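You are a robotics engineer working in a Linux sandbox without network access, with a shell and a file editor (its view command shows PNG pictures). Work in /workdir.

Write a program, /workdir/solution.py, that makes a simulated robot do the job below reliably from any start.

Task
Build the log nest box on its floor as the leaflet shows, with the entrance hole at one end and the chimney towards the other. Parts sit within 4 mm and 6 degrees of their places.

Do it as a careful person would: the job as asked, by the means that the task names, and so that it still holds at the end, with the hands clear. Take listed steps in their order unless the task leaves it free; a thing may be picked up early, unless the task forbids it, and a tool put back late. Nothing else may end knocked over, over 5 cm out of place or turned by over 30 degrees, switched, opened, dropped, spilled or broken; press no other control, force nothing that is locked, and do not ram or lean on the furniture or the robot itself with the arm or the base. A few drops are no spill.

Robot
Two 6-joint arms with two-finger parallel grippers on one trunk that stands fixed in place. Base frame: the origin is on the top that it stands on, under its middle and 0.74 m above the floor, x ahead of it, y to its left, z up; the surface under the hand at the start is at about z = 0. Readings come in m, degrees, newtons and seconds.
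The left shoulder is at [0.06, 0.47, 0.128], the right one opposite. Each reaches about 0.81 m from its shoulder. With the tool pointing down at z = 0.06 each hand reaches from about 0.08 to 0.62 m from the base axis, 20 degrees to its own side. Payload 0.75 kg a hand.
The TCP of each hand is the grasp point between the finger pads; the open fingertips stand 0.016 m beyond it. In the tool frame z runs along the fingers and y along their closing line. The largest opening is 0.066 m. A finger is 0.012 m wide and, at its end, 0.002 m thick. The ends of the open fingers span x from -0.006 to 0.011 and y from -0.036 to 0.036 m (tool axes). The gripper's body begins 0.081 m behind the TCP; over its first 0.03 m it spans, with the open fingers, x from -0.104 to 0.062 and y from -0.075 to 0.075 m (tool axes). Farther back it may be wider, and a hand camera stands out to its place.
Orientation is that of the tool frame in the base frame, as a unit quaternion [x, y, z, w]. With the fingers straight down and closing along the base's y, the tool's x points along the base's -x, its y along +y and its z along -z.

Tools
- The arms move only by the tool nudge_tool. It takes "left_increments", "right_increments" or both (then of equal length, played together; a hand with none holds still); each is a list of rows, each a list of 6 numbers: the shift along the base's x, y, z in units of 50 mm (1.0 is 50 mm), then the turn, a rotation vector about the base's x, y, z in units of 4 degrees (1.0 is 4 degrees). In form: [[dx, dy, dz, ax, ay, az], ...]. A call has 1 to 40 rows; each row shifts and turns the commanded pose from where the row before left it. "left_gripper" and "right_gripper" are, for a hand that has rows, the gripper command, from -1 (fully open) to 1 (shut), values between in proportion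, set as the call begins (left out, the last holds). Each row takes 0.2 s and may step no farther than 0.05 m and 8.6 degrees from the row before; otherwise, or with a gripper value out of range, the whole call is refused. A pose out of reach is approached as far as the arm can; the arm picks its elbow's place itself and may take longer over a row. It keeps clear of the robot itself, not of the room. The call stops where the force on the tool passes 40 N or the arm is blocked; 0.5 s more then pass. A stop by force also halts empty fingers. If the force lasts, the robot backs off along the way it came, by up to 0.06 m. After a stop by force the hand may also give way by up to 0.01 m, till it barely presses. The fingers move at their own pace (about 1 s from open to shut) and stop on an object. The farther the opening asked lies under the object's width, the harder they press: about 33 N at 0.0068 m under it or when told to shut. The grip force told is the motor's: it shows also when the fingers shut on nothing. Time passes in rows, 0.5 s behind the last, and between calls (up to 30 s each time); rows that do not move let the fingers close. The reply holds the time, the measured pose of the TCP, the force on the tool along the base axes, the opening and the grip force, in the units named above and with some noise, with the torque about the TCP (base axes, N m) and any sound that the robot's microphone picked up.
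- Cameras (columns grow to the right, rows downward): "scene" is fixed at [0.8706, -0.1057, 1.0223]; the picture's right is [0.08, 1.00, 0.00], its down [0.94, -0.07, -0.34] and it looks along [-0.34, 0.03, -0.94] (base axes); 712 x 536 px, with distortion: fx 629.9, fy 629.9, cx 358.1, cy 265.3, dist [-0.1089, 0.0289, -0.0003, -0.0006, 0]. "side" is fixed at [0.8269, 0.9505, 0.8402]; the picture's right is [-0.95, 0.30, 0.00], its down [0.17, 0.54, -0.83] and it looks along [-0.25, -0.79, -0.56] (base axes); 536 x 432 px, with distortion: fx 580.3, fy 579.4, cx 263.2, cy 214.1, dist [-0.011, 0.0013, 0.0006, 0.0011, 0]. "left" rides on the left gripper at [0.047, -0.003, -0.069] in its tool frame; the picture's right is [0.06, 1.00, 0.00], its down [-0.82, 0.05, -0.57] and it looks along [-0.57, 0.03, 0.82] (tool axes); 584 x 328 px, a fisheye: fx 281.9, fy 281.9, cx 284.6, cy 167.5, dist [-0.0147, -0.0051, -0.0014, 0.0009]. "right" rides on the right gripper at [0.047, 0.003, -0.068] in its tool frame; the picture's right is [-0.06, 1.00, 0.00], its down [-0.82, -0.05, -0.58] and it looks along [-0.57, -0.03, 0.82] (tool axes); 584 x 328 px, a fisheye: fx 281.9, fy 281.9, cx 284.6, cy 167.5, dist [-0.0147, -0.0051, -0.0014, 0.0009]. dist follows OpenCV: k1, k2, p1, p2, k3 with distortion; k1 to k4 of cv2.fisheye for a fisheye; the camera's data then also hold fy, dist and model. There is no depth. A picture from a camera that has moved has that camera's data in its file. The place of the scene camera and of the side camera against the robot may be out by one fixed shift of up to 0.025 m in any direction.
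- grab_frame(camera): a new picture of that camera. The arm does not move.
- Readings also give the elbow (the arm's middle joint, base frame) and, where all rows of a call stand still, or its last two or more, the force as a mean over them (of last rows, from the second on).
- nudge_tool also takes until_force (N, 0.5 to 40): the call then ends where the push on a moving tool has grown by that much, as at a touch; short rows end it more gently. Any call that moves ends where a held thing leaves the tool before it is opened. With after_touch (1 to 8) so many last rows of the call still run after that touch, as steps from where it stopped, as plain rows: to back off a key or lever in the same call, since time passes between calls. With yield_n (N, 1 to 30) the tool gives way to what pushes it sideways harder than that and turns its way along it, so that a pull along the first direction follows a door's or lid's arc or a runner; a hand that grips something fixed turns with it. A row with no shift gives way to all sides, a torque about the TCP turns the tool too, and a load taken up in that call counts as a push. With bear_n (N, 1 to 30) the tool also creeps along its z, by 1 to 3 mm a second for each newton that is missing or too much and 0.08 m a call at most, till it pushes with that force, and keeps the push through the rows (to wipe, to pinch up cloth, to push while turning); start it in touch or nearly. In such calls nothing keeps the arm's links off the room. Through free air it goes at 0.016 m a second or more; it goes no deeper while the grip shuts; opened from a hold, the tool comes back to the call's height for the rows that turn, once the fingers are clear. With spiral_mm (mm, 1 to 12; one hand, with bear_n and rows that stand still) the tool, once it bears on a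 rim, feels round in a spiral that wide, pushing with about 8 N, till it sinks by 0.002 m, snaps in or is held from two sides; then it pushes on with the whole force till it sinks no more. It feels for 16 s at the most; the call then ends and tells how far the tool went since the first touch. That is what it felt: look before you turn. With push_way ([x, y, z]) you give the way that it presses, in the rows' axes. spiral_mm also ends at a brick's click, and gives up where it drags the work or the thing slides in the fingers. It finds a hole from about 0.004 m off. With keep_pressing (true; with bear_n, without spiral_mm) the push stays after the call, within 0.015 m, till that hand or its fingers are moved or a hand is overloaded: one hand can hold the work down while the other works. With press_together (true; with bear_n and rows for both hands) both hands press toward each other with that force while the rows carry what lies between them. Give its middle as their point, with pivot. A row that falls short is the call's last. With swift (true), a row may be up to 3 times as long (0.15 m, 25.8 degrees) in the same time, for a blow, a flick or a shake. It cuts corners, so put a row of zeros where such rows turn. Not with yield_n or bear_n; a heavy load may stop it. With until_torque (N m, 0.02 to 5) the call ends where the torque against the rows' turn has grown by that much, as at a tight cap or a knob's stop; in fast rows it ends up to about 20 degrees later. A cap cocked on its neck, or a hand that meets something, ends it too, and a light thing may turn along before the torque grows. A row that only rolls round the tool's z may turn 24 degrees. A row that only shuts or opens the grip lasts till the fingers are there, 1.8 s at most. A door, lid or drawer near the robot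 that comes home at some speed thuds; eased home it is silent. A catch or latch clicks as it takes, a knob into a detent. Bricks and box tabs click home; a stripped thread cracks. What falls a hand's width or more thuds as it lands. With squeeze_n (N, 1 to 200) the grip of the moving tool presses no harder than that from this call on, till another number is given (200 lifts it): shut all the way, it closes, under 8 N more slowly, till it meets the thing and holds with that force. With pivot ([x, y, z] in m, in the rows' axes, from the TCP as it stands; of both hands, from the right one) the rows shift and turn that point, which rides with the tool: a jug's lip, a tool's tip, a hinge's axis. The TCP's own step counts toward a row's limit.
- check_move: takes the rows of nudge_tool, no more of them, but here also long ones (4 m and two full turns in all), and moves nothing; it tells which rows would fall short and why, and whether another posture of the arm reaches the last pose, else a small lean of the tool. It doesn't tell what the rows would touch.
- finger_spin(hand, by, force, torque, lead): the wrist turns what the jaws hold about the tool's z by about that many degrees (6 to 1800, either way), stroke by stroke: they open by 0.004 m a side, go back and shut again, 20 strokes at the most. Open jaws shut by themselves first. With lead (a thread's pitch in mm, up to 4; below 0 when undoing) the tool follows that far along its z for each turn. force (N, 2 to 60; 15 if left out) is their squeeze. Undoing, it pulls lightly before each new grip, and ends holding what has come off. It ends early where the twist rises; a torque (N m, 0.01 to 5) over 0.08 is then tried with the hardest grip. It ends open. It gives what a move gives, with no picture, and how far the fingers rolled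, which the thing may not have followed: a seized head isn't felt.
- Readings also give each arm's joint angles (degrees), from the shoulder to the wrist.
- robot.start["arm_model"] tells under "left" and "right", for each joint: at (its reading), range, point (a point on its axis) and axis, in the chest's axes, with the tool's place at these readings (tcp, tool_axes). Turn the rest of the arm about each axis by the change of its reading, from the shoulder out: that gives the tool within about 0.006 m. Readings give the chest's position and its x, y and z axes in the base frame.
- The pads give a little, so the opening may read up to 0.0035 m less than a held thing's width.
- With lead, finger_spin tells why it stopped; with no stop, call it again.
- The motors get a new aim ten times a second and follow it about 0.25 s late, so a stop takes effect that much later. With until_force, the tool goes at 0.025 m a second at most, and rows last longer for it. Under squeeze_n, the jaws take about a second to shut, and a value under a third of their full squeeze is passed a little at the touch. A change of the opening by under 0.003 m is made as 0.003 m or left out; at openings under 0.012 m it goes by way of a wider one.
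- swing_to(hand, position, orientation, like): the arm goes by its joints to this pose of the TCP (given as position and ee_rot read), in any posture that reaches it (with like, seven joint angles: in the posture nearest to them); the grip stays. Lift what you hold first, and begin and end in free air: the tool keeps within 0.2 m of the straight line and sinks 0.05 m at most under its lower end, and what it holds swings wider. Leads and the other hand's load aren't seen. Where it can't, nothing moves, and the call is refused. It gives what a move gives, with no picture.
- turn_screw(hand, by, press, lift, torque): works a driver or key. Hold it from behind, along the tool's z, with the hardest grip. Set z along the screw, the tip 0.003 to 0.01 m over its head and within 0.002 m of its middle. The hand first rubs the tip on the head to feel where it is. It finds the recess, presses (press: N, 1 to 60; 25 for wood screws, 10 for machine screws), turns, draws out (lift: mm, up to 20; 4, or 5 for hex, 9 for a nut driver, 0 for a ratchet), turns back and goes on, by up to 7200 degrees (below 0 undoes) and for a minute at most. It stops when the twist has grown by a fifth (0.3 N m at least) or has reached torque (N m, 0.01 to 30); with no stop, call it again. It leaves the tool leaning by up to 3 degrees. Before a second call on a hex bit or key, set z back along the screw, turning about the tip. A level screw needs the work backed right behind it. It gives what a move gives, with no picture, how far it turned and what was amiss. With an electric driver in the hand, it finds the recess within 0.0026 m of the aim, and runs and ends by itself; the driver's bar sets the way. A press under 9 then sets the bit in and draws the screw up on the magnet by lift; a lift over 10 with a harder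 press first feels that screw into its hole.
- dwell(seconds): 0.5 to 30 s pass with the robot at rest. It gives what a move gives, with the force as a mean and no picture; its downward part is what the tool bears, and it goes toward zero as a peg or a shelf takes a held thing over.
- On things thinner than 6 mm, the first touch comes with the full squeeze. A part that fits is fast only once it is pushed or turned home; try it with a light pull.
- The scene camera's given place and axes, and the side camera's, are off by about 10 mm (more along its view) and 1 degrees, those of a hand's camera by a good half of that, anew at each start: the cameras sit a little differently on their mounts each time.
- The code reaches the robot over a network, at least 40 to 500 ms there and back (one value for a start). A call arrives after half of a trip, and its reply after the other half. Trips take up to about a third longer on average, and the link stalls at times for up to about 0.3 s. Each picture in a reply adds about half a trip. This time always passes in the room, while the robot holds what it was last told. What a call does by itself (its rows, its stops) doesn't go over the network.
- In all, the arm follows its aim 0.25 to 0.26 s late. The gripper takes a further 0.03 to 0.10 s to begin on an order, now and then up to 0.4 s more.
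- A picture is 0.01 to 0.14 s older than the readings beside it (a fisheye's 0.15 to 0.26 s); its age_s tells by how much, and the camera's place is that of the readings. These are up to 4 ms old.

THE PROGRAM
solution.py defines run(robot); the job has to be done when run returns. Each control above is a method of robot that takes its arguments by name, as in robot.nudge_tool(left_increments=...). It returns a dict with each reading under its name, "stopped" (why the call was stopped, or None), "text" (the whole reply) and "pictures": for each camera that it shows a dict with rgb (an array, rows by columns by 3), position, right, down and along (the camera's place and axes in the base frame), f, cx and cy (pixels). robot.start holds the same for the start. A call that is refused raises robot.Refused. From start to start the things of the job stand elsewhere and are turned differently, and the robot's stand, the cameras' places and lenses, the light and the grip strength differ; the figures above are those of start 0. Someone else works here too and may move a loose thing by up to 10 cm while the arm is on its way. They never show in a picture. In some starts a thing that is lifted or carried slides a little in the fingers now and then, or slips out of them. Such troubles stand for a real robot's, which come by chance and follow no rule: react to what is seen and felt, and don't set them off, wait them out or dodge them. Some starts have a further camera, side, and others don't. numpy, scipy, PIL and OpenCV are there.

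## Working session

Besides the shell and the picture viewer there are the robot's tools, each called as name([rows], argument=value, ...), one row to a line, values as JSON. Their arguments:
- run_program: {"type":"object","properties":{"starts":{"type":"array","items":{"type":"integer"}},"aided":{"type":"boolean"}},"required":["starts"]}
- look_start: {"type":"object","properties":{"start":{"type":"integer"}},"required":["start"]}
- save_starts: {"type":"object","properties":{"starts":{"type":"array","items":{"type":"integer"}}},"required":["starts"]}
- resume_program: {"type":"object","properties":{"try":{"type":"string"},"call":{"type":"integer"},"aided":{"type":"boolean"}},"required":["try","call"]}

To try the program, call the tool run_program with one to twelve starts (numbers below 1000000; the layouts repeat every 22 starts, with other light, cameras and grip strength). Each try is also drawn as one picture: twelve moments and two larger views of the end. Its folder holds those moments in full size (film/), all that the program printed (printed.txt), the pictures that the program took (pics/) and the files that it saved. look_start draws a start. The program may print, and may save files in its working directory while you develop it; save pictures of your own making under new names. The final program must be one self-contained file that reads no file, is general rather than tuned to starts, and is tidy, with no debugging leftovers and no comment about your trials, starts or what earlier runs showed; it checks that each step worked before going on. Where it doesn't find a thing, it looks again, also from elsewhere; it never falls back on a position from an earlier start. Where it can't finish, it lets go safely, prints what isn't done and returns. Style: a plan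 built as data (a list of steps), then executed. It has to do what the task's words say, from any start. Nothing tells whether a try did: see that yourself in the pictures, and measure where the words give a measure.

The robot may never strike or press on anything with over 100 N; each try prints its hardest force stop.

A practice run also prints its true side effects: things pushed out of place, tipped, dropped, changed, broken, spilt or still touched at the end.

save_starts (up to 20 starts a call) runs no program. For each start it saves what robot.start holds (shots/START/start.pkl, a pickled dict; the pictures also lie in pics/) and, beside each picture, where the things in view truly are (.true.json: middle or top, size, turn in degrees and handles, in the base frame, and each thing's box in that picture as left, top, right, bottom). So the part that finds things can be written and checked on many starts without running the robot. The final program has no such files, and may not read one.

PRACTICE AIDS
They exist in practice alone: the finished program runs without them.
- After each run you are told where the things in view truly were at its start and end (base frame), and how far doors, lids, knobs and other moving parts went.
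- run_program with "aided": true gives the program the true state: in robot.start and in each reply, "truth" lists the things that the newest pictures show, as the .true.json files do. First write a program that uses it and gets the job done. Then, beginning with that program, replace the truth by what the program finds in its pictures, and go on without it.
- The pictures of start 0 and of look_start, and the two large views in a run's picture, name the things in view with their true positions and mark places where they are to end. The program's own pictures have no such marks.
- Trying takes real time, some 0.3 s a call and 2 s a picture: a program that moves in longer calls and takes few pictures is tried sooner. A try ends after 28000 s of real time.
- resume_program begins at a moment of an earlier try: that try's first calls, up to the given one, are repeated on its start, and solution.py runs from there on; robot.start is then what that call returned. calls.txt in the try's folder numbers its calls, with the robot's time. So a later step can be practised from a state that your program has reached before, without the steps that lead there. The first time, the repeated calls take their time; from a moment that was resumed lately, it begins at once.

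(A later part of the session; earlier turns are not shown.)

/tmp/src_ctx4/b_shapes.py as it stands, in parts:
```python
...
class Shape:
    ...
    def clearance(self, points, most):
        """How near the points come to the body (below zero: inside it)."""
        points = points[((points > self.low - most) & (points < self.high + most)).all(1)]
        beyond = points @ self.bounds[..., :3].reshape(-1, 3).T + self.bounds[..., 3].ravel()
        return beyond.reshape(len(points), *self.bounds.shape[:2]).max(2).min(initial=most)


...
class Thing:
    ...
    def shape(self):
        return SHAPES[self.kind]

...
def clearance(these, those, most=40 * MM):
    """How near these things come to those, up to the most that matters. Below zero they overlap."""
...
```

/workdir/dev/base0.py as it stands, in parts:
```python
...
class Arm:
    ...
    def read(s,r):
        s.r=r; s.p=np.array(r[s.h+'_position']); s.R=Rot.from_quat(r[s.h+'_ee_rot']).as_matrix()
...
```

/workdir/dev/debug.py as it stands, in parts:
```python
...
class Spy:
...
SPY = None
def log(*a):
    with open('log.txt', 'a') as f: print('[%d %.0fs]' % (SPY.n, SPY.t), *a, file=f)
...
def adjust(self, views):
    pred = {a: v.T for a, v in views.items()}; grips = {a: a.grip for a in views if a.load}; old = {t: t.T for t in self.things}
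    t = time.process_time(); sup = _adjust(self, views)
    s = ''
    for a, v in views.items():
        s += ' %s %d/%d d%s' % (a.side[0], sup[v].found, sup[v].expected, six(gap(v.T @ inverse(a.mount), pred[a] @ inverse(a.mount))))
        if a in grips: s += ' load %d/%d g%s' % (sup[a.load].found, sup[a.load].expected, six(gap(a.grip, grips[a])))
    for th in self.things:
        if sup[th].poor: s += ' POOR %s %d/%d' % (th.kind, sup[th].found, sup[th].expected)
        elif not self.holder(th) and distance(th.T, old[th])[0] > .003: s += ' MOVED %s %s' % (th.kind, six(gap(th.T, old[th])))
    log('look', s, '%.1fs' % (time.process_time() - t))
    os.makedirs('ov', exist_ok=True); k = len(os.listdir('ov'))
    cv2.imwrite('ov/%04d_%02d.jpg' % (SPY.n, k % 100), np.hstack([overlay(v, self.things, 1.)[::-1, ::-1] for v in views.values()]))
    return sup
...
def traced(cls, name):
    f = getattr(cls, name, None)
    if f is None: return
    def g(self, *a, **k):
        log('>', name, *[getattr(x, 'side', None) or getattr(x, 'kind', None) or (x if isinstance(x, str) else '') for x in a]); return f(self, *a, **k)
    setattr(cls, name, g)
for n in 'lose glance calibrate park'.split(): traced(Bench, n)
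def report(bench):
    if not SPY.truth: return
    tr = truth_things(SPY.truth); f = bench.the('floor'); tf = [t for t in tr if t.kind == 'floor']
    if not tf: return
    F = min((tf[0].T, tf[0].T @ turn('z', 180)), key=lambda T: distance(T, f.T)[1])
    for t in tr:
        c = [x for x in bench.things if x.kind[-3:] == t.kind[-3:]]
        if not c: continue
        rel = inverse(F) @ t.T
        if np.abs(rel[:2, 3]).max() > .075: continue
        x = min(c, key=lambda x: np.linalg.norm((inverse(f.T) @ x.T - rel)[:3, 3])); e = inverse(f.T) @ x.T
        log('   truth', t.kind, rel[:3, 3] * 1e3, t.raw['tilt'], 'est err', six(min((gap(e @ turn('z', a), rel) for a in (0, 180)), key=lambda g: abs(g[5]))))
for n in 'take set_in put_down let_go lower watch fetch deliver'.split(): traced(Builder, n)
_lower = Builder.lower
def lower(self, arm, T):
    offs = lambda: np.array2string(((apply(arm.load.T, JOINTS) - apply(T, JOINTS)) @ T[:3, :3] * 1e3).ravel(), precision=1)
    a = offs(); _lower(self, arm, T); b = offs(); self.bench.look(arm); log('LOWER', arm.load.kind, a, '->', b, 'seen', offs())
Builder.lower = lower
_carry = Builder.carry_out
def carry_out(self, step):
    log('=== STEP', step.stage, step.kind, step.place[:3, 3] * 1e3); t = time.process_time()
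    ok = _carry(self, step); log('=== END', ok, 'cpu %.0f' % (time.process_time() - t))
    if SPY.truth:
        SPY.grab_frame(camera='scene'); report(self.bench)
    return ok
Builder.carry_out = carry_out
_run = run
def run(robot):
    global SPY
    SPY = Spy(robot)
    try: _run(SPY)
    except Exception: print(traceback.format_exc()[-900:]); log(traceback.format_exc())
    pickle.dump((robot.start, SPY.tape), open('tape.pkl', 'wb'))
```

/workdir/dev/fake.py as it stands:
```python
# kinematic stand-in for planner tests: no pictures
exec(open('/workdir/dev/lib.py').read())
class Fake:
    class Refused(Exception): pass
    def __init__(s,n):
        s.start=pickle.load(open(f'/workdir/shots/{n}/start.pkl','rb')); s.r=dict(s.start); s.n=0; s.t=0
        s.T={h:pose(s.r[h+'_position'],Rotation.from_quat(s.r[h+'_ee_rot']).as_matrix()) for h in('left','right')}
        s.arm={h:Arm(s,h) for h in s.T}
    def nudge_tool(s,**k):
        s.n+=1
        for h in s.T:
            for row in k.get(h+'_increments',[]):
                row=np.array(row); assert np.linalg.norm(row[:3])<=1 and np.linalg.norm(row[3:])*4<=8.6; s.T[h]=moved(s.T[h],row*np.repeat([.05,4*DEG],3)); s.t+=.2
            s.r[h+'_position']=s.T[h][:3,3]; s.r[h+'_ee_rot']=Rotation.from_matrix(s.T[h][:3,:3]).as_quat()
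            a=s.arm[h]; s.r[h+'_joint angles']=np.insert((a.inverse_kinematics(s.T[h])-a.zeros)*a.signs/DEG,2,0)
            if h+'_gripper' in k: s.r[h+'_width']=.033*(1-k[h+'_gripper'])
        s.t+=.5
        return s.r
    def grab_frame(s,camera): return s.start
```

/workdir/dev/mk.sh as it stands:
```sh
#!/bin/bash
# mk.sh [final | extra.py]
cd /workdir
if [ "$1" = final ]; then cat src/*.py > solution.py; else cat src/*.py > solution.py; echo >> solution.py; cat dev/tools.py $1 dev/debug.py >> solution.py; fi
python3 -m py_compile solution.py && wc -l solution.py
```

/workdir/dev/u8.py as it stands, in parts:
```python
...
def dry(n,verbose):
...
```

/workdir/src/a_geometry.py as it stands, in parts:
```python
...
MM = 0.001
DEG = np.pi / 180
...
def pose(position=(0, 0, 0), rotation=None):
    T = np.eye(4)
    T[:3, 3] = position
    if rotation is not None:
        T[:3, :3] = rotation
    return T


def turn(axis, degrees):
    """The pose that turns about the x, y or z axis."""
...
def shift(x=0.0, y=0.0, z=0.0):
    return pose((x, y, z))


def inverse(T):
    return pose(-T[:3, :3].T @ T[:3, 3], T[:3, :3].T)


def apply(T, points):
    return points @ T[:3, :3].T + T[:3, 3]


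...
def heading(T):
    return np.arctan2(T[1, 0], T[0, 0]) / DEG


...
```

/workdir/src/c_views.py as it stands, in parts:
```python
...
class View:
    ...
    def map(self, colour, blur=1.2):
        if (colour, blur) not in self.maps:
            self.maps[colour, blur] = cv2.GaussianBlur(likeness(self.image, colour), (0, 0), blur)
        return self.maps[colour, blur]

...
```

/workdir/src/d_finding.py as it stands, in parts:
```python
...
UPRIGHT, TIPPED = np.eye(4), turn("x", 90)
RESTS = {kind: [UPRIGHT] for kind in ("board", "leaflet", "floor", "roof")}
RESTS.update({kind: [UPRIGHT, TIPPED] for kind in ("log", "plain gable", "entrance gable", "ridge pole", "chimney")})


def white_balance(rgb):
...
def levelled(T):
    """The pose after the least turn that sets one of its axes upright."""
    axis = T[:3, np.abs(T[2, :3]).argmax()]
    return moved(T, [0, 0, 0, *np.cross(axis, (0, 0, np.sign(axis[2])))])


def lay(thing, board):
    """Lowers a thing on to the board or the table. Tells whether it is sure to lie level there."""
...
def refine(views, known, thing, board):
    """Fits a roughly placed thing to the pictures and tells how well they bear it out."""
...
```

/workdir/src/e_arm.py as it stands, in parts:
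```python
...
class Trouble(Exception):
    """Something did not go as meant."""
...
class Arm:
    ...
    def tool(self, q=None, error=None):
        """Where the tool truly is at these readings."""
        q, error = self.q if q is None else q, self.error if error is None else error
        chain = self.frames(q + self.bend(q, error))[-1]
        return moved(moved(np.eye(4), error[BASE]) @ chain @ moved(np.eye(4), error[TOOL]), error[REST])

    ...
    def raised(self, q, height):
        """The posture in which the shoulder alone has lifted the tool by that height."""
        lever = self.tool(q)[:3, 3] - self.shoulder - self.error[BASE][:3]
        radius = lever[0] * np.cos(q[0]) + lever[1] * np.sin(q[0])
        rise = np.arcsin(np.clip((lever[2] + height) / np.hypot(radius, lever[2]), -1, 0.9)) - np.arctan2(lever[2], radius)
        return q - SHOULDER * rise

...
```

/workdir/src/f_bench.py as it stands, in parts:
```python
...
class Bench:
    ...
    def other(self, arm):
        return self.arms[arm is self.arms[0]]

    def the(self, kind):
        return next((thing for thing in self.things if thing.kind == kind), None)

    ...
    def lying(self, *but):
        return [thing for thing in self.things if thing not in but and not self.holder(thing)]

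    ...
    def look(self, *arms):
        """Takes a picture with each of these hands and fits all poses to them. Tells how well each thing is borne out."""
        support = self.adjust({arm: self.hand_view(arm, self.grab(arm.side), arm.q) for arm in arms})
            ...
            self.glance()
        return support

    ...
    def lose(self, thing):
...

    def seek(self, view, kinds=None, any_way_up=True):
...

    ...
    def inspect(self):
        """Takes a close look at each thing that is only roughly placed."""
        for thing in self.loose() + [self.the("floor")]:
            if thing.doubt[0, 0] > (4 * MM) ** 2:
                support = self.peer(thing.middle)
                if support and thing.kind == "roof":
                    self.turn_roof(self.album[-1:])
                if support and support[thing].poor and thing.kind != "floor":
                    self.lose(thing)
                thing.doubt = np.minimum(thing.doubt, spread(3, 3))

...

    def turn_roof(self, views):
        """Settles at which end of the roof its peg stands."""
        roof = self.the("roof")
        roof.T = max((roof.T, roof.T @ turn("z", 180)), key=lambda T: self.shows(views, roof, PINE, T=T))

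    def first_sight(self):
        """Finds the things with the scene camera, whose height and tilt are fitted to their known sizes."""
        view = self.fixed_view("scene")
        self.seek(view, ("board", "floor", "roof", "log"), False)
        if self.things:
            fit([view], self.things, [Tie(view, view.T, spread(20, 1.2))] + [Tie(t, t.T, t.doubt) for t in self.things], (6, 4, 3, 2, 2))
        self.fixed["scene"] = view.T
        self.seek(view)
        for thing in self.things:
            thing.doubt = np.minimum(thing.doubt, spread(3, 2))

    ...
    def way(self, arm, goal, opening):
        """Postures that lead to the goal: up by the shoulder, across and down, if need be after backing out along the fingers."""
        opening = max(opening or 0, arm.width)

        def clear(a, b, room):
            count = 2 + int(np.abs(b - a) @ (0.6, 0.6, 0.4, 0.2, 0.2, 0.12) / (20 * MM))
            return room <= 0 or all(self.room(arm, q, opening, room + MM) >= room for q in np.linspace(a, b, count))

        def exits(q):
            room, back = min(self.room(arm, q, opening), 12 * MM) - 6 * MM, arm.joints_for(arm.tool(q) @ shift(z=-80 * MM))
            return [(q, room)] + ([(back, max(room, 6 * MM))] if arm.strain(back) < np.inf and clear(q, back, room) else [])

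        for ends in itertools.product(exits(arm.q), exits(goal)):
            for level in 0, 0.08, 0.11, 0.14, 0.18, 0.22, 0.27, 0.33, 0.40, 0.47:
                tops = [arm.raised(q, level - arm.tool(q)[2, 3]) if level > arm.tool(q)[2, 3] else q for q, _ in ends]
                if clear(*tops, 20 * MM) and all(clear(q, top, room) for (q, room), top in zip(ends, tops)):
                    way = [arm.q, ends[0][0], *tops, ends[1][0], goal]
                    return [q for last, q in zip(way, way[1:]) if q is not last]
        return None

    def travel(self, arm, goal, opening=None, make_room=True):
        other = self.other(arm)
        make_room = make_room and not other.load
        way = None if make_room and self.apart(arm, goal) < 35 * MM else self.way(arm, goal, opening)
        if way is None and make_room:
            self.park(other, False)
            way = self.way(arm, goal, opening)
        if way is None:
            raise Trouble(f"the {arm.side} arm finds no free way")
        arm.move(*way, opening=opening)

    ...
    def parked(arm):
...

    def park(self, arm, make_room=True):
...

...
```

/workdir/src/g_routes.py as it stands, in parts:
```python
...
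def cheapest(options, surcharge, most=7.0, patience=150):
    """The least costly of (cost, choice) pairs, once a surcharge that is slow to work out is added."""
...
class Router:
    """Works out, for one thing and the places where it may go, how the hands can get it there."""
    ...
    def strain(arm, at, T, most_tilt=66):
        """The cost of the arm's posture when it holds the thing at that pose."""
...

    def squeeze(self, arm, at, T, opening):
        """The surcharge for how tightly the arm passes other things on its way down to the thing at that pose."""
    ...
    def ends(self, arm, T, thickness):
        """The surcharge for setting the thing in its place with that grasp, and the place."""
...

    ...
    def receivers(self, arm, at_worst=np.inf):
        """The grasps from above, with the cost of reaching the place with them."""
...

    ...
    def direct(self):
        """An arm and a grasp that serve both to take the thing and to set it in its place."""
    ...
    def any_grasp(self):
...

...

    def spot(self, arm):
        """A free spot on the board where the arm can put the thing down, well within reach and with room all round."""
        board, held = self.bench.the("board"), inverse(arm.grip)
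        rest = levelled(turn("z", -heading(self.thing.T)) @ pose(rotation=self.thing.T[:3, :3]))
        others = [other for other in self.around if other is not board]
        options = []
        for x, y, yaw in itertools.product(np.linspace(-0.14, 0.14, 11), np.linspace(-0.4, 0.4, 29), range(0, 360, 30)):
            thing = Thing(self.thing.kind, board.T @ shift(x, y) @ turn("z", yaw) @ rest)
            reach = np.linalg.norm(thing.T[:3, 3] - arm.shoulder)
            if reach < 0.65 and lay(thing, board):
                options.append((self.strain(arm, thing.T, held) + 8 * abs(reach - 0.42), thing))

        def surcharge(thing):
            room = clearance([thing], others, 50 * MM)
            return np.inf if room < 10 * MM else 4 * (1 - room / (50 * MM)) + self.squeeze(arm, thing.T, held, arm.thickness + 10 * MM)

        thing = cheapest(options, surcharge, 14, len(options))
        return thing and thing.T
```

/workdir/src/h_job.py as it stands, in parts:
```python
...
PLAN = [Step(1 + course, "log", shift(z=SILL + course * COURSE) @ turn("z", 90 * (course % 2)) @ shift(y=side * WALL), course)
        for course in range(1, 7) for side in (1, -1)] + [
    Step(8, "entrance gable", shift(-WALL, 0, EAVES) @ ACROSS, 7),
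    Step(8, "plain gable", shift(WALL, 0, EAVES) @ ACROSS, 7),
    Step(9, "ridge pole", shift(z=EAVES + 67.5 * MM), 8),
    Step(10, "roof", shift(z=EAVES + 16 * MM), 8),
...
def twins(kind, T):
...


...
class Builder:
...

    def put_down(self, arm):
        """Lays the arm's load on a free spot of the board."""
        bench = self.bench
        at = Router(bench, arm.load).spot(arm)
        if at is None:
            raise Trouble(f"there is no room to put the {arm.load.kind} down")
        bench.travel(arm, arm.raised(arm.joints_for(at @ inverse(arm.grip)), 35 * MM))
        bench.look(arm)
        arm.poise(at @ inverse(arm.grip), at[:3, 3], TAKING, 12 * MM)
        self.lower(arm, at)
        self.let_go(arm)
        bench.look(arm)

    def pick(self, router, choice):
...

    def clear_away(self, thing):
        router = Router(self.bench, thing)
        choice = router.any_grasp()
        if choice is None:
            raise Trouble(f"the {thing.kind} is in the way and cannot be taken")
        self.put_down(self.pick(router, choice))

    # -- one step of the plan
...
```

```bash
cd /workdir; export OMP_NUM_THREADS=1 OPENBLAS_NUM_THREADS=1; (python3 dev/u8.py 1 2 3 4 5 6 7 8 9 10 21 > /tmp/a.txt 2>&1 &  python3 dev/u8.py 11 12 13 14 15 16 17 18 19 20 > /tmp/b.txt 2>&1; wait); cat /tmp/a.txt /tmp/b.txt | cut -c1-260
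```

```text
1 left 0 {'pick': 17, 'hand': 2} cpu 33 sim 474
2 left 0 {'pick': 18, 'hand': 2} cpu 34 sim 446
3 left 0 {'pick': 17, 'hand': 2} cpu 32 sim 473
4 left 0 {'pick': 17, 'hand': 4} cpu 38 sim 528
5 left 0 {'pick': 17, 'hand': 3} cpu 34 sim 497
6 left 0 {'pick': 17, 'hand': 2} cpu 32 sim 486
7 left 0 {'pick': 18, 'hand': 2} cpu 34 sim 471
8 left 0 {'pick': 18, 'hand': 3} cpu 39 sim 527
9 left 0 {'pick': 18, 'hand': 3} cpu 42 sim 523
10 left 0 {'pick': 18, 'hand': 1} cpu 38 sim 444
21 TROUBLE 9 the right arm finds no free way ['Lrid(430,122) o24 l-40 c0 w40', '>Rrid(334,-64) o-12 l40 c0 w40'] ['carry_out', 'deliver', 'take', 'take', 'travel']
Stage 9: the right arm finds no free way.
21 TROUBLE 9 the right arm finds no free way ['>Rrid(334,-64) o-12 l40 c0 w40', '>Rrid(334,-64) o-12 l40 c0 w40'] ['carry_out', 'deliver', 'take', 'take', 'travel']
21 left ? {'pick': 16, 'hand': 2, 'trouble': 2} cpu 38 sim 341
11 left 6 {'pick': 23} cpu 32 sim 370
12 left 0 {'pick': 18, 'hand': 2} cpu 34 sim 477
13 TROUBLE 9 the right arm finds no free way ['Lrid(430,122) o24 l-40 c0 w40', '>Rrid(334,-64) o-12 l40 c0 w40'] ['carry_out', 'deliver', 'take', 'take', 'travel']
Stage 9: the right arm finds no free way.
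13 TROUBLE 9 the right arm finds no free way ['>Rrid(334,-64) o-12 l40 c0 w40', '>Rrid(334,-64) o-12 l40 c0 w40'] ['carry_out', 'deliver', 'take', 'take', 'travel']
13 left ? {'pick': 16, 'hand': 2, 'trouble': 2} cpu 32 sim 346
14 left 0 {'pick': 17, 'hand': 2} cpu 32 sim 469
15 left 0 {'pick': 17, 'hand': 3} cpu 32 sim 481
16 TROUBLE 7 there is no room to put the log down ['Lent(577,82) o0 l-50 c0 w46', 'Llog(632,83) o0 l-32 c-21 w46'] ['carry_out', 'deliver', 'put_down']
Stage 7: there is no room to put the log down.
16 TROUBLE 7 there is no room to put the log down ['Lent(577,82) o0 l-50 c0 w46', 'Llog(632,83) o0 l-32 c-21 w46'] ['carry_out', 'deliver', 'put_down']
16 left ? {'pick': 13, 'trouble': 2} cpu 20 sim 272
17 left 0 {'pick': 17, 'hand': 2} cpu 31 sim 465
18 left 0 {'pick': 18, 'hand': 1} cpu 34 sim 473
19 left 0 {'pick': 18, 'hand': 1} cpu 32 sim 445
20 left 0 {'pick': 17, 'hand': 2} cpu 32 sim 469
```

```bash
cd /workdir; export OMP_NUM_THREADS=1 OPENBLAS_NUM_THREADS=1; (python3 dev/u8.py 11 > /tmp/a.txt 2>&1 &  python3 dev/u8.py 16 > /tmp/b.txt 2>&1; wait); cat /tmp/a.txt /tmp/b.txt | cut -c1-200; python3 dev/u8.py 20 | cut -c1-200
```

```text
2 True ['Rlog(430,67) o0 l-20 c-11 w46'] 1.1s 12 28
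2 True ['Rlog(585,-70) o-32 l40 c0 w46'] 1.6s 23 54
3 True ['Rlog(572,-215) o0 l-10 c0 w46'] 0.9s 33 73
3 True ['Rlog(640,-70) o-16 l32 c-21 w46'] 1.0s 44 89
4 True ['Rlog(455,-295) o0 l0 c0 w46'] 0.9s 54 106
4 True ['Rlog(572,-268) o0 l-10 c0 w46'] 0.9s 65 124
5 True ['Rlog(375,-323) o0 l0 c0 w46'] 1.0s 75 140
5 True ['Rlog(572,-321) o0 l-10 c0 w46'] 1.3s 86 161
6 True ['Rlog(572,-374) o0 l0 c0 w46'] 1.3s 97 183
6 True ['Rlog(572,-427) o0 l-20 c0 w46'] 1.6s 108 206
7 True ['Rlog(572,-480) o0 l0 c0 w46'] 1.3s 118 225
7 False ['Lent(585,130) o0 l-40 c0 w46'] 1.4s 128 238
7 False ['Lent(581,131) o0 l-40 c0 w46'] 1.3s 138 250
7 False ['Lent(581,131) o0 l-40 c0 w46'] 1.4s 148 262
7 False ['Lent(581,131) o0 l-40 c0 w46'] 1.3s 158 274
7 False ['Lent(581,131) o0 l-40 c0 w46'] 1.3s 168 286
7 False ['Lent(581,131) o0 l-40 c0 w46'] 1.4s 178 298
7 False ['Lent(581,131) o0 l-40 c0 w46'] 1.4s 188 310
7 False ['Lent(581,131) o0 l-40 c0 w46'] 1.4s 198 322
7 False ['Lent(581,131) o0 l-40 c0 w46'] 1.4s 208 334
7 False ['Lent(581,131) o0 l-40 c0 w46'] 1.4s 218 346
7 False ['Lent(581,131) o0 l-40 c0 w46'] 1.4s 228 358
7 False ['Lent(581,131) o0 l-40 c0 w46'] 1.4s 238 370
11 left 6 {'pick': 23} cpu 38 sim 370
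2 True ['Rlog(422,19) o0 l-20 c0 w46'] 1.1s 13 32
2 True ['Rlog(577,-118) o0 l30 c0 w46'] 1.4s 24 53
3 True ['Rlog(565,-263) o0 l0 c0 w46'] 0.9s 34 71
3 True ['Rlog(632,-117) o0 l41 c-9 w46'] 1.2s 46 99
4 True ['Rlog(448,-343) o0 l0 c0 w46'] 1.1s 57 120
4 True ['Rlog(396,-343) o16 l-20 c0 w39'] 1.3s 68 137
5 True ['Rlog(565,-316) o0 l0 c0 w46'] 1.0s 79 159
5 True ['Rlog(566,-369) o0 l0 c0 w46'] 1.2s 90 177
6 True ['Rlog(566,-422) o0 l-10 c0 w46'] 1.3s 101 199
6 True ['Rlog(566,-475) o0 l0 c0 w46'] 1.3s 112 220
7 True ['Rlog(505,-528) o0 l0 c0 w46'] 1.3s 123 239
7 False ['Lent(577,82) o0 l-50 c0 w46'] 1.5s 133 259
16 TROUBLE 7 there is no room to put the log down ['Llog(632,83) o0 l-32 c-21 w46'] ['carry_out', 'deliver', 'put_down']
Stage 7: there is no room to put the log down.
16 TROUBLE 7 there is no room to put the log down ['Llog(632,83) o0 l-32 c-21 w46'] ['carry_out', 'deliver', 'put_down']
16 left ? {'pick': 13, 'trouble': 2} cpu 24 sim 272
2 True ['Llog(430,67) o32 l-40 c0 w46'] 2.2s 13 37
2 True ['Rlog(595,-98) o16 l-20 c11 w39'] 2.0s 25 65
3 True ['Rlog(572,-215) o0 l-10 c0 w46'] 0.7s 35 81
3 True ['Rlog(640,-70) o-16 l32 c-21 w46'] 1.0s 46 102
4 True ['Rlog(455,-295) o0 l-10 c0 w39'] 1.6s 57 128
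4 True ['Rlog(403,-295) o0 l0 c0 w46'] 1.0s 68 149
5 True ['Rlog(572,-268) o0 l0 c0 w46'] 1.0s 79 169
5 True ['Llog(640,130) o16 l-31 c-10 w39'] 1.7s 91 201
6 True ['Rlog(572,-321) o0 l-20 c0 w46'] 1.3s 102 227
6 True ['Rlog(572,-374) o0 l0 c0 w39'] 1.1s 113 248
7 True ['Rlog(589,-418) o0 l0 c0 w46'] 1.6s 124 270
7 True ['Rlog(572,-480) o0 l-20 c0 w46'] 1.3s 135 293
8 True ['Rent(291,-371) o0 l-90 c-80 w66', '>Lent(320,-8) o-24 l60 c0 w46'] 2.2s 154 334
8 True ['Lpla(556,130) o0 l30 c0 w46'] 1.3s 165 352
9 True ['Lrid(430,122) o23 l-30 c0 w40', '>Rrid(325,55) o-12 l40 c0 w40'] 4.2s 185 406
10 True ['Lroo(431,261) o24 l-60 c0 w52'] 2.3s 198 442
11 True ['Lchi(664,254) o0 l0 c-60 w49'] 1.7s 209 469
20 left 0 {'pick': 17, 'hand': 2} cpu 37 sim 469
```

```bash
cd /workdir; cat > dev/v6.py <<'E'
import sys
src=open('/workdir/dev/u8.py').read().split('for n in sys.argv')[0]
exec(src)
_way=Bench.way
def way(self,arm,goal,opening):
    w=_way(self,arm,goal,opening)
    if w is None:
        print('NO WAY',arm.side,arm.q/DEG,goal/DEG,'other',self.other(arm).q/DEG)
        def why(q):
            body=arm.body(q,opening); o=self.other(arm)
            c=[(clearance([p],[t])*1e3,p.kind,t.kind) for p in body+([Thing(arm.load.kind,arm.tool(q)@arm.grip)] if arm.load else []) for t in self.lying()+o.body()+[o.load]*bool(o.load)]
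            return '%.0f %s/%s'%min(c)
        for level in .08,.18,.27,.33,.4,.47:
            tops=[arm.raised(q, level - arm.tool(q)[2, 3]) if level > arm.tool(q)[2, 3] else q for q in (arm.q,goal)]
            print(level,[why(q) for q in np.linspace(*tops,7)])
        raise KeyboardInterrupt
    return w
Bench.way=way
dry(int(sys.argv[1]),False)
E
python3 dev/v6.py 13 | cut -c1-300
```

```text
NO WAY right [ 12.34  46.1   61.05  72.56 103.78  68.74] [38.34 30.71 45.09 40.4  99.9  89.66] other [-68.89  30.39  55.64  17.92  57.78 -28.53]
0.08 ['40 finger/board', '40 finger/board', '17 other finger/ridge pole', '4 finger/ridge pole', '5 finger/ridge pole', '19 finger/ridge pole', '20 palm/palm']
0.18 ['40 finger/board', '40 finger/board', '17 other finger/ridge pole', '4 finger/ridge pole', '5 finger/ridge pole', '19 finger/ridge pole', '20 palm/palm']
0.27 ['40 finger/board', '40 finger/board', '21 other finger/ridge pole', '16 finger/ridge pole', '20 finger/ridge pole', '27 finger/ridge pole', '20 palm/palm']
0.33 ['40 finger/board', '40 finger/board', '40 finger/board', '40 finger/board', '40 finger/board', '40 finger/board', '25 finger/palm']
0.4 ['40 finger/board', '40 finger/board', '40 finger/board', '40 finger/board', '27 finger/palm', '22 finger/palm', '18 finger/palm']
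0.47 ['40 finger/board', '40 finger/board', '40 finger/board', '40 finger/board', '40 finger/board', '40 finger/board', '40 finger/board']
13 left ? {'pick': 16, 'hand': 1} cpu 35 sim 341
```

```bash
cd /workdir; python3 - <<'E'
p='src/f_bench.py'; s=open(p).read()
s=s.replace('''        for ends in itertools.product(exits(arm.q), exits(goal)):
''','''        for margin, *ends in itertools.product((20 * MM, 12 * MM), exits(arm.q), exits(goal)):
''').replace("if clear(*tops, 20 * MM) and","if clear(*tops, margin) and")
s=s.replace('''        if way is None:
            raise Trouble(f"the {arm.side} arm finds no free way")
''','''        if way is None and not np.array_equal(goal, self.parked(arm)):
            self.park(arm, False)
            way = self.way(arm, goal, opening)
        if way is None:
            raise Trouble(f"the {arm.side} arm finds no free way")
''')
s=s.replace('''                if support and thing.kind == "roof":
                    self.turn_roof(self.album[-1:])
                if support and support[thing].poor and thing.kind != "floor":
                    self.lose(thing)
''','''                if support and thing.kind != "floor" and self.roll(thing, self.album[-1:]).poor:
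                    self.lose(thing)
                elif support and thing.kind == "roof":
                    self.turn_roof(self.album[-1:])
''')
s=s.replace('''    def turn_roof(self''','''    def roll(self, thing, views):
        """Settles on which of its sides a thing lies, and tells how well the pictures bear that out."""
        known = [other for other in self.things if other is not thing]
        variants = [replace(thing, T=thing.T @ turn(axis, degrees)) for axis, degrees in ROLLS.get(thing.kind, [("x", 0)])]
        support, best = max(((refine(views, known, variant, self.the("board")), variant) for variant in variants), key=lambda pair: pair[0].share)
        thing.T = best.T @ turn("x", 180 * (best.T[2, 2] < -0.5))
        return support

    def turn_roof(self''')
open(p,'w').write(s)
p='src/d_finding.py'; s=open(p).read()
s=s.replace('''RESTS.update({kind: [UPRIGHT, TIPPED] for kind in ("log", "plain gable", "entrance gable", "ridge pole", "chimney")})
''','''RESTS.update({kind: [UPRIGHT, TIPPED] for kind in ("log", "plain gable", "entrance gable", "ridge pole", "chimney")})
ROLLS = {"log": [("x", 0), ("x", 90)], "ridge pole": [("x", 0), ("x", 90)], "chimney": [("x", 0), ("x", 90), ("y", 90)]}
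''')
open(p,'w').write(s)
p='src/g_routes.py'; s=open(p).read()
a=s.index('    def spot(self')
s=s[:a]+'''    def spot(self, arm, away_from=None):
        """A free spot on or beside the board where the arm can put the thing down, well within reach and with room all round."""
        board, held = self.bench.the("board"), inverse(arm.grip)
        rest = levelled(turn("z", -heading(self.thing.T)) @ pose(rotation=self.thing.T[:3, :3]))
        others = [other for other in self.around if other is not board]
        options = []
        for x, y, yaw in itertools.product(np.linspace(-0.14, 0.14, 8), np.linspace(-0.56, 0.56, 33), range(0, 360, 30)):
            thing = Thing(self.thing.kind, board.T @ shift(x, y) @ turn("z", yaw) @ rest)
            reach = np.linalg.norm(thing.T[:3, 3] - arm.shoulder)
            if reach < 0.65 and lay(thing, board) and apply(thing.T, thing.shape.corners)[:, 0].max() < board.T[0, 3] + 0.17:
                near = 0 if away_from is None else 40 * max(0, 0.2 - np.linalg.norm(thing.middle - away_from))
                options.append((self.strain(arm, thing.T, held) + 8 * abs(reach - 0.45) + near + (abs(y) > board.shape.high[1]), thing))

        def surcharge(thing):
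            room = clearance([thing], others, 60 * MM)
            return np.inf if room < 10 * MM else 5 * (1 - room / (60 * MM)) + self.squeeze(arm, thing.T, held, arm.thickness + 10 * MM)

        thing = cheapest(options, surcharge, 16, len(options))
        return thing and thing.T
'''
open(p,'w').write(s)
p='src/h_job.py'; s=open(p).read()
s=s.replace('''    def put_down(self, arm):''','''    def put_down(self, arm, away_from=None):''').replace('.spot(arm)','.spot(arm, away_from)')
s=s.replace('''        self.put_down(self.pick(router, choice))
''','''        origin = thing.middle
        self.put_down(self.pick(router, choice), origin)
''')
open(p,'w').write(s)
E
export OMP_NUM_THREADS=1 OPENBLAS_NUM_THREADS=1; (python3 dev/u8.py 11 13 > /tmp/a.txt 2>&1 &  python3 dev/u8.py 16 21 > /tmp/b.txt 2>&1; wait); cat /tmp/a.txt /tmp/b.txt | cut -c1-200
```

```text
11 left 0 {'pick': 18, 'hand': 1} cpu 43 sim 437
13 TROUBLE 11 no chimney can be brought to its place ['Lroo(427,261) o-24 l20 c0 w52', '>Rroo(329,54) o11 l-50 c0 w52'] ['carry_out', 'fetch']
Stage 11: no chimney can be brought to its place.
13 TROUBLE 11 no chimney can be brought to its place ['Lroo(427,261) o-24 l20 c0 w52', '>Rroo(329,54) o11 l-50 c0 w52'] ['carry_out', 'fetch']
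13 left ? {'pick': 17, 'hand': 2, 'trouble': 2} cpu 41 sim 460
16 left 0 {'pick': 18, 'hand': 1} cpu 39 sim 467
21 left 0 {'pick': 18, 'hand': 1} cpu 44 sim 458
```

```bash
cd /workdir; cat > dev/w1.py <<'E'
import sys
src=open('/workdir/dev/u8.py').read().split('for n in sys.argv')[0]
exec(src)
for n in map(int,sys.argv[1:]):
    _b=Builder.build; Builder.build=lambda s:[]
    B=dry(n,False); b=B.bench; f=b.the('floor'); print(n,'floor',f.T[:2,3],heading(f.T),[ (k,b.the(k).T[:3,3],round(heading(b.the(k).T)),b.the(k).T[2,2].round(1)) for k in('roof','chimney')])
    for T in twins('floor',f.T):
        for st in PLAN[-2:]:
            R=Router(b,b.the(st.kind),twins(st.kind,T@st.place)); out=[]
            for arm in b.arms:
                o=sorted([(R.ends(arm,g.T,g.thickness)[0],g) for c,g in sorted(R.receivers(arm),key=lambda x:x[0])[:40]],key=lambda x:x[0])
                out.append('%s end %.1f'%(arm.side,o[0][0] if o else -1))
            print('  ',round(heading(T)),st.kind,out,'direct',bool(R.direct()),'any',bool(R.any_grasp()))
E
python3 dev/w1.py 13 0 12 2 16
```

```text
13 left 0 {} cpu 9 sim 9
13 floor [ 0.44 -0.07] 180.0 [('roof', array([0.43, 0.26, 0.01]), -180, np.float64(1.0)), ('chimney', array([0.66, 0.28, 0.02]), 178, np.float64(0.0))]
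   180 roof ['left end inf', 'right end 0.1'] direct False any True
   180 chimney ['left end 0.5', 'right end 0.1'] direct False any False
   0 roof ['left end inf', 'right end 0.1'] direct False any True
   0 chimney ['left end 1.1', 'right end 0.3'] direct False any False
0 left 0 {} cpu 9 sim 9
0 floor [ 0.44 -0.07] 180.0 [('roof', array([0.43, 0.26, 0.01]), -180, np.float64(1.0)), ('chimney', array([0.55, 0.27, 0.02]), 32, np.float64(-0.0))]
   180 roof ['left end 1.7', 'right end 0.2'] direct True any True
   180 chimney ['left end 0.5', 'right end 0.1'] direct False any False
   0 roof ['left end 1.7', 'right end 0.2'] direct False any True
   0 chimney ['left end 1.1', 'right end 0.3'] direct False any False
12 left 0 {} cpu 8 sim 9
12 floor [ 0.44 -0.07] 180.0 [('roof', array([0.44, 0.25, 0.01]), 171, np.float64(1.0)), ('chimney', array([0.66, 0.25, 0.03]), -4, np.float64(1.0))]
   180 roof ['left end inf', 'right end 0.1'] direct False any True
   180 chimney ['left end 0.5', 'right end 0.1'] direct True any True
   0 roof ['left end inf', 'right end 0.1'] direct False any True
   0 chimney ['left end 1.1', 'right end 0.3'] direct False any True
2 left 0 {} cpu 8 sim 9
2 floor [ 0.43 -0.07] 89.0 [('roof', array([0.43, 0.26, 0.01]), -180, np.float64(1.0)), ('chimney', array([0.65, 0.31, 0.02]), -151, np.float64(0.0))]
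   89 roof ['left end 0.4', 'right end 0.1'] direct True any True
   89 chimney ['left end 0.4', 'right end 0.2'] direct True any True
   -91 roof ['left end 0.4', 'right end 0.1'] direct True any True
   -91 chimney ['left end 0.8', 'right end 0.1'] direct True any True
16 left 0 {} cpu 8 sim 7
16 floor [ 0.43 -0.12] 180.0 [('roof', array([0.42, 0.21, 0.01]), 180, np.float64(1.0)), ('chimney', array([0.65, 0.27, 0.03]), 88, np.float64(1.0))]
   180 roof ['left end -1.0', 'right end 0.0'] direct False any True
   180 chimney ['left end 0.7', 'right end 0.0'] direct True any True
   0 roof ['left end -1.0', 'right end 0.0'] direct False any True
   0 chimney ['left end -1.0', 'right end 0.1'] direct False any True
```

```bash
cd /workdir; python3 - <<'E'
p='src/f_bench.py'; s=open(p).read()
s=s.replace('''        self.fixed["scene"] = view.T
        self.seek(view)
''','''        self.fixed["scene"] = view.T
        self.seek(view, ("leaflet", "log", "ridge pole", "chimney"), False)
        self.seek(view)
''')
open(p,'w').write(s)
p='dev/debug.py'; s=open(p).read()
s=s.replace("for n in 'lose glance calibrate park'.split(): traced(Bench, n)","for n in 'lose calibrate park peer hunt follow_box'.split(): traced(Bench, n)\n"+'''_glance = Bench.glance
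def glance(self, camera='scene'):
    old = {t: t.T for t in self.things}; _glance(self, camera)
    log('glance', camera, *['%s %s %s' % ('NEW' if t not in old else 'RELOCATED', t.kind, t.T[:3, 3] * 1e3) for t in self.things if t not in old or t.T is not old[t]], *['MISSING %s' % k for k in self.missing if self.missing[k]])
Bench.glance = glance''')
s=s.replace("for n in 'take set_in put_down let_go lower watch fetch deliver'.split()","for n in 'take set_in put_down let_go watch clear_away recover'.split()")
s=s.replace("s += ' POOR %s %d/%d' % (th.kind, sup[th].found, sup[th].expected)","s += ' POOR %s %d/%d w%.2f' % (th.kind, sup[th].found, sup[th].expected, sup[th].weakest)")
s=s.replace("a = offs(); _lower(self, arm, T); b = offs(); self.bench.look(arm); log('LOWER', arm.load.kind, a, '->', b, 'seen', offs())","a = offs(); _lower(self, arm, T); log('LOWER', arm.load.kind, a, '->', offs())")
a=s.index('def carry_out'); b=s.index('Builder.carry_out = carry_out')
s=s[:a]+'''def carry_out(self, step):
    log('=== STEP', step.stage, step.kind, step.place[:3, 3] * 1e3); t = time.process_time()
    try: _carry(self, step)
    except Trouble as e: log('TROUBLE', e); raise
    log('=== END', step in self.done, 'cpu %.0f' % (time.process_time() - t))
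    if SPY.truth and step in self.done:
        SPY.grab_frame(camera='scene'); report(self.bench, self.done[step])
    pickle.dump((SPY.start, SPY.tape), open('tape.pkl', 'wb'))
'''+s[b:]
s=s.replace("def report(bench):","def report(bench, only=None):").replace("        log('   truth', t.kind,","        if only in (None, x): log('   truth', t.kind,")
s=s.replace("_lower = Builder.lower",'''_misfit = misfit
def misfit(thing, seat):
    m = _misfit(thing, seat)
    if thing not in BUILDER.done.values() or m[0] > .002 or m[1] > .002: log('misfit', thing.kind, np.array(m) * 1e3)
    return m
_init = Builder.__init__
def init(self, robot):
    global BUILDER
    BUILDER = self; _init(self, robot)
Builder.__init__ = init
_open = Arm.set_opening
def set_opening(self, opening, **k):
    _open(self, opening, **k); log('  opening', self.side[0], '%.1f -> %.1f' % (opening * 1e3, self.width * 1e3))
Arm.set_opening = set_opening
_lower = Builder.lower''')
s=s.replace("    try: _run(SPY)\n","    try: _run(SPY); SPY.grab_frame(camera='scene'); report(BUILDER.bench)\n")
open(p,'w').write(s)
E
dev/mk.sh; export OMP_NUM_THREADS=1 OPENBLAS_NUM_THREADS=1; (python3 dev/u8.py 13 > /tmp/a.txt 2>&1 &  python3 dev/u8.py 12 > /tmp/b.txt 2>&1; wait); tail -5 /tmp/a.txt /tmp/b.txt | cut -c1-200
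```

```text
1976 solution.py
tail: option used in invalid context -- 5
```

```bash
tail -n 4 /tmp/a.txt | cut -c1-200; tail -n 3 /tmp/b.txt | cut -c1-200
```

```text
9 True ['Lrid(430,122) o24 l-40 c0 w40', '>Rrid(334,-64) o-12 l40 c0 w40'] 4.8s 185 383
10 True ['Lroo(427,261) o-24 l20 c0 w52', '>Rroo(329,54) o11 l-50 c0 w52'] 3.1s 206 445
11 True ['Lchi(660,286) o0 l0 c40 w49'] 2.0s 218 478
13 left 0 {'pick': 18, 'hand': 2} cpu 39 sim 478
10 True ['Lroo(441,254) o-24 l20 c0 w52', '>Rroo(329,54) o11 l-50 c0 w52'] 2.9s 208 452
11 True ['Lchi(658,249) o0 l40 c0 w49'] 2.1s 220 484
12 left 0 {'pick': 18, 'hand': 2} cpu 39 sim 484
```

run_program(starts=[0,3,12,20], aided=true)

```text
start 0: the program ran to its end; ended at 1209 s after 700 calls; force stops 0; side effects: none; picture: runs/012_start0/film.png
truly, at the start (base frame, m): nest box floor middle [0.44, -0.07, 0.027], turned 90.0 degrees; notched log middle [0.572, -0.215, 0.024], turned 180.0 degrees; notched log middle [0.572, -0.268, 0.024], turned 180.0 degrees; notched log middle [0.572, -0.321, 0.024], turned 180.0 degrees; notched log middle [0.572, -0.374, 0.024], turned 180.0 degrees; notched log middle [0.527, -0.429, 0.024], turned -177.0 degrees; notched log middle [0.572, -0.48, 0.024], turned 180.0 degrees; notched log middle [0.455, -0.295, 0.024], turned 90.0 degrees; notched log middle [0.403, -0.295, 0.024], turned 90.0 degrees; notched log middle [0.64, -0.07, 0.024], turned 90.0 degrees; notched log middle [0.585, -0.07, 0.024], turned 90.0 degrees; notched log middle [0.64, 0.13, 0.024], turned 90.0 degrees; notched log middle [0.43, 0.067, 0.024], turned 180.0 degrees; entrance gable middle [0.585, 0.13, 0.05], turned 90.0 degrees; plain gable middle [0.343, -0.354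, 0.05], turned 84.0 degrees; ridge pole middle [0.43, 0.122, 0.02], turned 90.0 degrees
truly, at the end (base frame, m): nest box floor middle [0.44, -0.07, 0.027], turned 90.0 degrees; notched log middle [0.441, -0.126, 0.054], turned 180.0 degrees; notched log middle [0.441, -0.126, 0.078], turned 180.0 degrees; notched log middle [0.441, -0.014, 0.078], turned 0.0 degrees; notched log middle [0.498, -0.07, 0.09], turned -90.0 degrees; notched log middle [0.386, -0.071, 0.09], turned -90.0 degrees; notched log middle [0.442, -0.127, 0.101], turned -180.0 degrees; notched log middle [0.497, -0.07, 0.066], turned -90.0 degrees; notched log middle [0.385, -0.07, 0.066], turned -90.0 degrees; notched log middle [0.441, -0.014, 0.054], turned -180.0 degrees; notched log middle [0.385, -0.071, 0.042], turned 90.0 degrees; notched log middle [0.442, -0.015, 0.101], turned -180.0 degrees; notched log middle [0.497, -0.071, 0.042], turned 90.0 degrees; entrance gable middle [0.499, -0.072, 0.14], turned 90.0 degrees; plain gable middle [0.386, -0.072, 0.14], turned 90.0 degrees; ridge pole middle [0.441, -0.072, 0.169], turned -90.0 degrees
Stage 9: the ridge pole does not go down into its place.
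left 0

start 3: the program ran to its end; ended at 583 s after 238 calls; force stops 0; side effects: none; picture: runs/012_start3/film.png
truly, at the start (base frame, m): nest box floor middle [0.439, -0.069, 0.027], turned 91.0 degrees; notched log middle [0.574, -0.211, 0.024], turned -179.0 degrees; notched log middle [0.575, -0.264, 0.024], turned -179.0 degrees; notched log middle [0.576, -0.317, 0.024], turned -179.0 degrees; notched log middle [0.577, -0.37, 0.024], turned -179.0 degrees; notched log middle [0.578, -0.423, 0.024], turned -179.0 degrees; notched log middle [0.579, -0.476, 0.024], turned -179.0 degrees; notched log middle [0.458, -0.294, 0.024], turned 91.0 degrees; notched log middle [0.406, -0.295, 0.024], turned 91.0 degrees; notched log middle [0.639, -0.065, 0.024], turned 91.0 degrees; notched log middle [0.584, -0.066, 0.024], turned 91.0 degrees; notched log middle [0.635, 0.135, 0.024], turned 91.0 degrees; notched log middle [0.426, 0.068, 0.024], turned -179.0 degrees; entrance gable middle [0.564, 0.312, 0.05], turned -77.0 degrees; plain gable middle [0.3, -0.36, 0.046], turned -151.0 degrees; ridge pole middle [0.425, 0.123, 0.02], turned 91.0 degrees
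truly, at the end (base frame, m): nest box floor middle [0.439, -0.069, 0.027], turned 91.0 degrees; notched log middle [0.441, -0.124, 0.054], turned -179.0 degrees; notched log middle [0.575, -0.264, 0.024], turned -179.0 degrees; notched log middle [0.576, -0.317, 0.024], turned -179.0 degrees; notched log middle [0.577, -0.37, 0.024], turned -179.0 degrees; notched log middle [0.578, -0.423, 0.024], turned -179.0 degrees; notched log middle [0.579, -0.476, 0.024], turned -179.0 degrees; notched log middle [0.459, -0.293, 0.024], turned 91.0 degrees; notched log middle [0.407, -0.295, 0.024], turned 91.0 degrees; notched log middle [0.639, -0.065, 0.024], turned 91.0 degrees; notched log middle [0.383, -0.07, 0.042], turned 91.0 degrees; notched log middle [0.635, 0.135, 0.024], turned 91.0 degrees; notched log middle [0.495, -0.067, 0.042], turned 91.0 degrees; entrance gable middle [0.564, 0.312, 0.05], turned -77.0 degrees; plain gable middle [0.298, -0.36, 0.046], turned -151.0 degrees; ridge pole middle [0.425, 0.123, 0.02], turned 91.0 degrees
Stage 3: the fingers met something on their way to the log.
Stage 3: the fingers met something on their way to the log.
Stage 3: the fingers met something on their way to the log.
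Stage 3: the fingers met something on their way to the log.
Stage 3: the fingers met something on their way to the log.
Stage 3: the fingers met something on their way to the log.
Stage 3: the fingers met something on their way to the log.
Stage 3: the fingers met something on their way to the log.
Stage 3: the fingers met something on their way to the log.
Stage 3: the fingers met something on their way to the log.
Stage 3: the fingers met something on their way to the log.
Stage 3: the fingers met something on their way to the log.
Stage 3: the fingers met something on their way to the log.
left 14

start 12: the program ran to its end; ended at 1209 s after 677 calls; force stops 0; side effects: none; picture: runs/012_start12/film.png
truly, at the start (base frame, m): nest box floor middle [0.44, -0.07, 0.027], turned 90.0 degrees; notched log middle [0.572, -0.215, 0.024], turned -180.0 degrees; notched log middle [0.572, -0.268, 0.024], turned -180.0 degrees; notched log middle [0.581, -0.314, 0.024], turned -174.0 degrees; notched log middle [0.572, -0.374, 0.024], turned -180.0 degrees; notched log middle [0.543, -0.419, 0.024], turned 0.0 degrees; notched log middle [0.572, -0.48, 0.024], turned -180.0 degrees; notched log middle [0.455, -0.295, 0.024], turned 90.0 degrees; notched log middle [0.403, -0.295, 0.024], turned 90.0 degrees; notched log middle [0.639, -0.099, 0.024], turned 85.0 degrees; notched log middle [0.585, -0.07, 0.024], turned 90.0 degrees; notched log middle [0.64, 0.13, 0.024], turned 90.0 degrees; notched log middle [0.43, 0.067, 0.024], turned -180.0 degrees; entrance gable middle [0.585, 0.13, 0.05], turned 90.0 degrees; plain gable middle [0.351, -0.4, 0.05], turned 100.0 degrees; ridge pole middle [0.43, 0.122, 0.02], turned 90.0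 degrees
truly, at the end (base frame, m): nest box floor middle [0.44, -0.069, 0.027], turned 90.0 degrees; notched log middle [0.359, -0.633, 0.012], turned 120.0 degrees; notched log middle [0.603, -0.631, 0.012], turned 91.0 degrees; notched log middle [0.44, -0.014, 0.054], turned -179.0 degrees; notched log middle [0.44, -0.125, 0.054], turned -179.0 degrees; notched log middle [0.442, -0.316, 0.024], turned 90.0 degrees; notched log middle [0.572, -0.48, 0.024], turned 180.0 degrees; notched log middle [0.496, -0.069, 0.066], turned -90.0 degrees; notched log middle [0.481, -0.631, 0.012], turned -30.0 degrees; notched log middle [0.492, -0.558, 0.012], turned -27.0 degrees; notched log middle [0.384, -0.07, 0.042], turned 90.0 degrees; notched log middle [0.64, 0.13, 0.024], turned 90.0 degrees; notched log middle [0.496, -0.069, 0.042], turned 90.0 degrees; entrance gable middle [0.585, 0.13, 0.05], turned 90.0 degrees; plain gable middle [0.351, -0.4, 0.05], turned 100.0 degrees; ridge pole middle [0.43, 0.122, 0.02], turned 90.0 degrees
Stage 4: the log is not where it was.
left 16

start 20: the program ran to its end; ended at 510 s after 250 calls; force stops 0; side effects: none; picture: runs/012_start20/film.png
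truly, at the start (base frame, m): nest box floor middle [0.44, -0.07, 0.027], turned 90.0 degrees; notched log middle [0.572, -0.215, 0.024], turned -180.0 degrees; notched log middle [0.572, -0.268, 0.024], turned -180.0 degrees; notched log middle [0.572, -0.321, 0.024], turned -180.0 degrees; notched log middle [0.572, -0.374, 0.024], turned -180.0 degrees; notched log middle [0.589, -0.418, 0.024], turned 7.0 degrees; notched log middle [0.572, -0.48, 0.024], turned -180.0 degrees; notched log middle [0.455, -0.295, 0.024], turned 90.0 degrees; notched log middle [0.403, -0.295, 0.024], turned 90.0 degrees; notched log middle [0.64, -0.07, 0.024], turned 90.0 degrees; notched log middle [0.595, -0.098, 0.024], turned -87.0 degrees; notched log middle [0.64, 0.13, 0.024], turned 90.0 degrees; notched log middle [0.43, 0.067, 0.024], turned -180.0 degrees; entrance gable middle [0.555, 0.131, 0.05], turned -93.0 degrees; plain gable middle [0.259, -0.362, 0.011], turned -109.0 degrees; ridge pole middle [0.43, 0.122, 0.02], turned 90.0 degrees
truly, at the end (base frame, m): nest box floor middle [0.44, -0.069, 0.027], turned 90.0 degrees; notched log middle [0.44, -0.125, 0.054], turned -180.0 degrees; notched log middle [0.572, -0.268, 0.024], turned -180.0 degrees; notched log middle [0.572, -0.321, 0.024], turned -180.0 degrees; notched log middle [0.572, -0.374, 0.024], turned -180.0 degrees; notched log middle [0.589, -0.418, 0.024], turned 7.0 degrees; notched log middle [0.572, -0.48, 0.024], turned -180.0 degrees; notched log middle [0.455, -0.295, 0.024], turned 90.0 degrees; notched log middle [0.403, -0.295, 0.024], turned 90.0 degrees; notched log middle [0.64, -0.07, 0.024], turned 90.0 degrees; notched log middle [0.385, -0.069, 0.042], turned -90.0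 degrees; notched log middle [0.64, 0.13, 0.024], turned 90.0 degrees; notched log middle [0.496, -0.069, 0.042], turned -90.0 degrees; entrance gable middle [0.555, 0.131, 0.05], turned -93.0 degrees; plain gable middle [0.259, -0.362, 0.011], turned -109.0 degrees; ridge pole middle [0.43, 0.122, 0.02], turned 90.0 degrees
Stage 3: the fingers met something on their way to the log.
Stage 3: the fingers met something on their way to the log.
Stage 3: the fingers met something on their way to the log.
Stage 3: the fingers met something on their way to the log.
Stage 3: the fingers met something on their way to the log.
Stage 3: the fingers met something on their way to the log.
Stage 3: the fingers met something on their way to the log.
Stage 3: the fingers met something on their way to the log.
Stage 3: the fingers met something on their way to the log.
Stage 3: the fingers met something on their way to the log.
Stage 3: the fingers met something on their way to the log.
Stage 3: the fingers met something on their way to the log.
left 14
```

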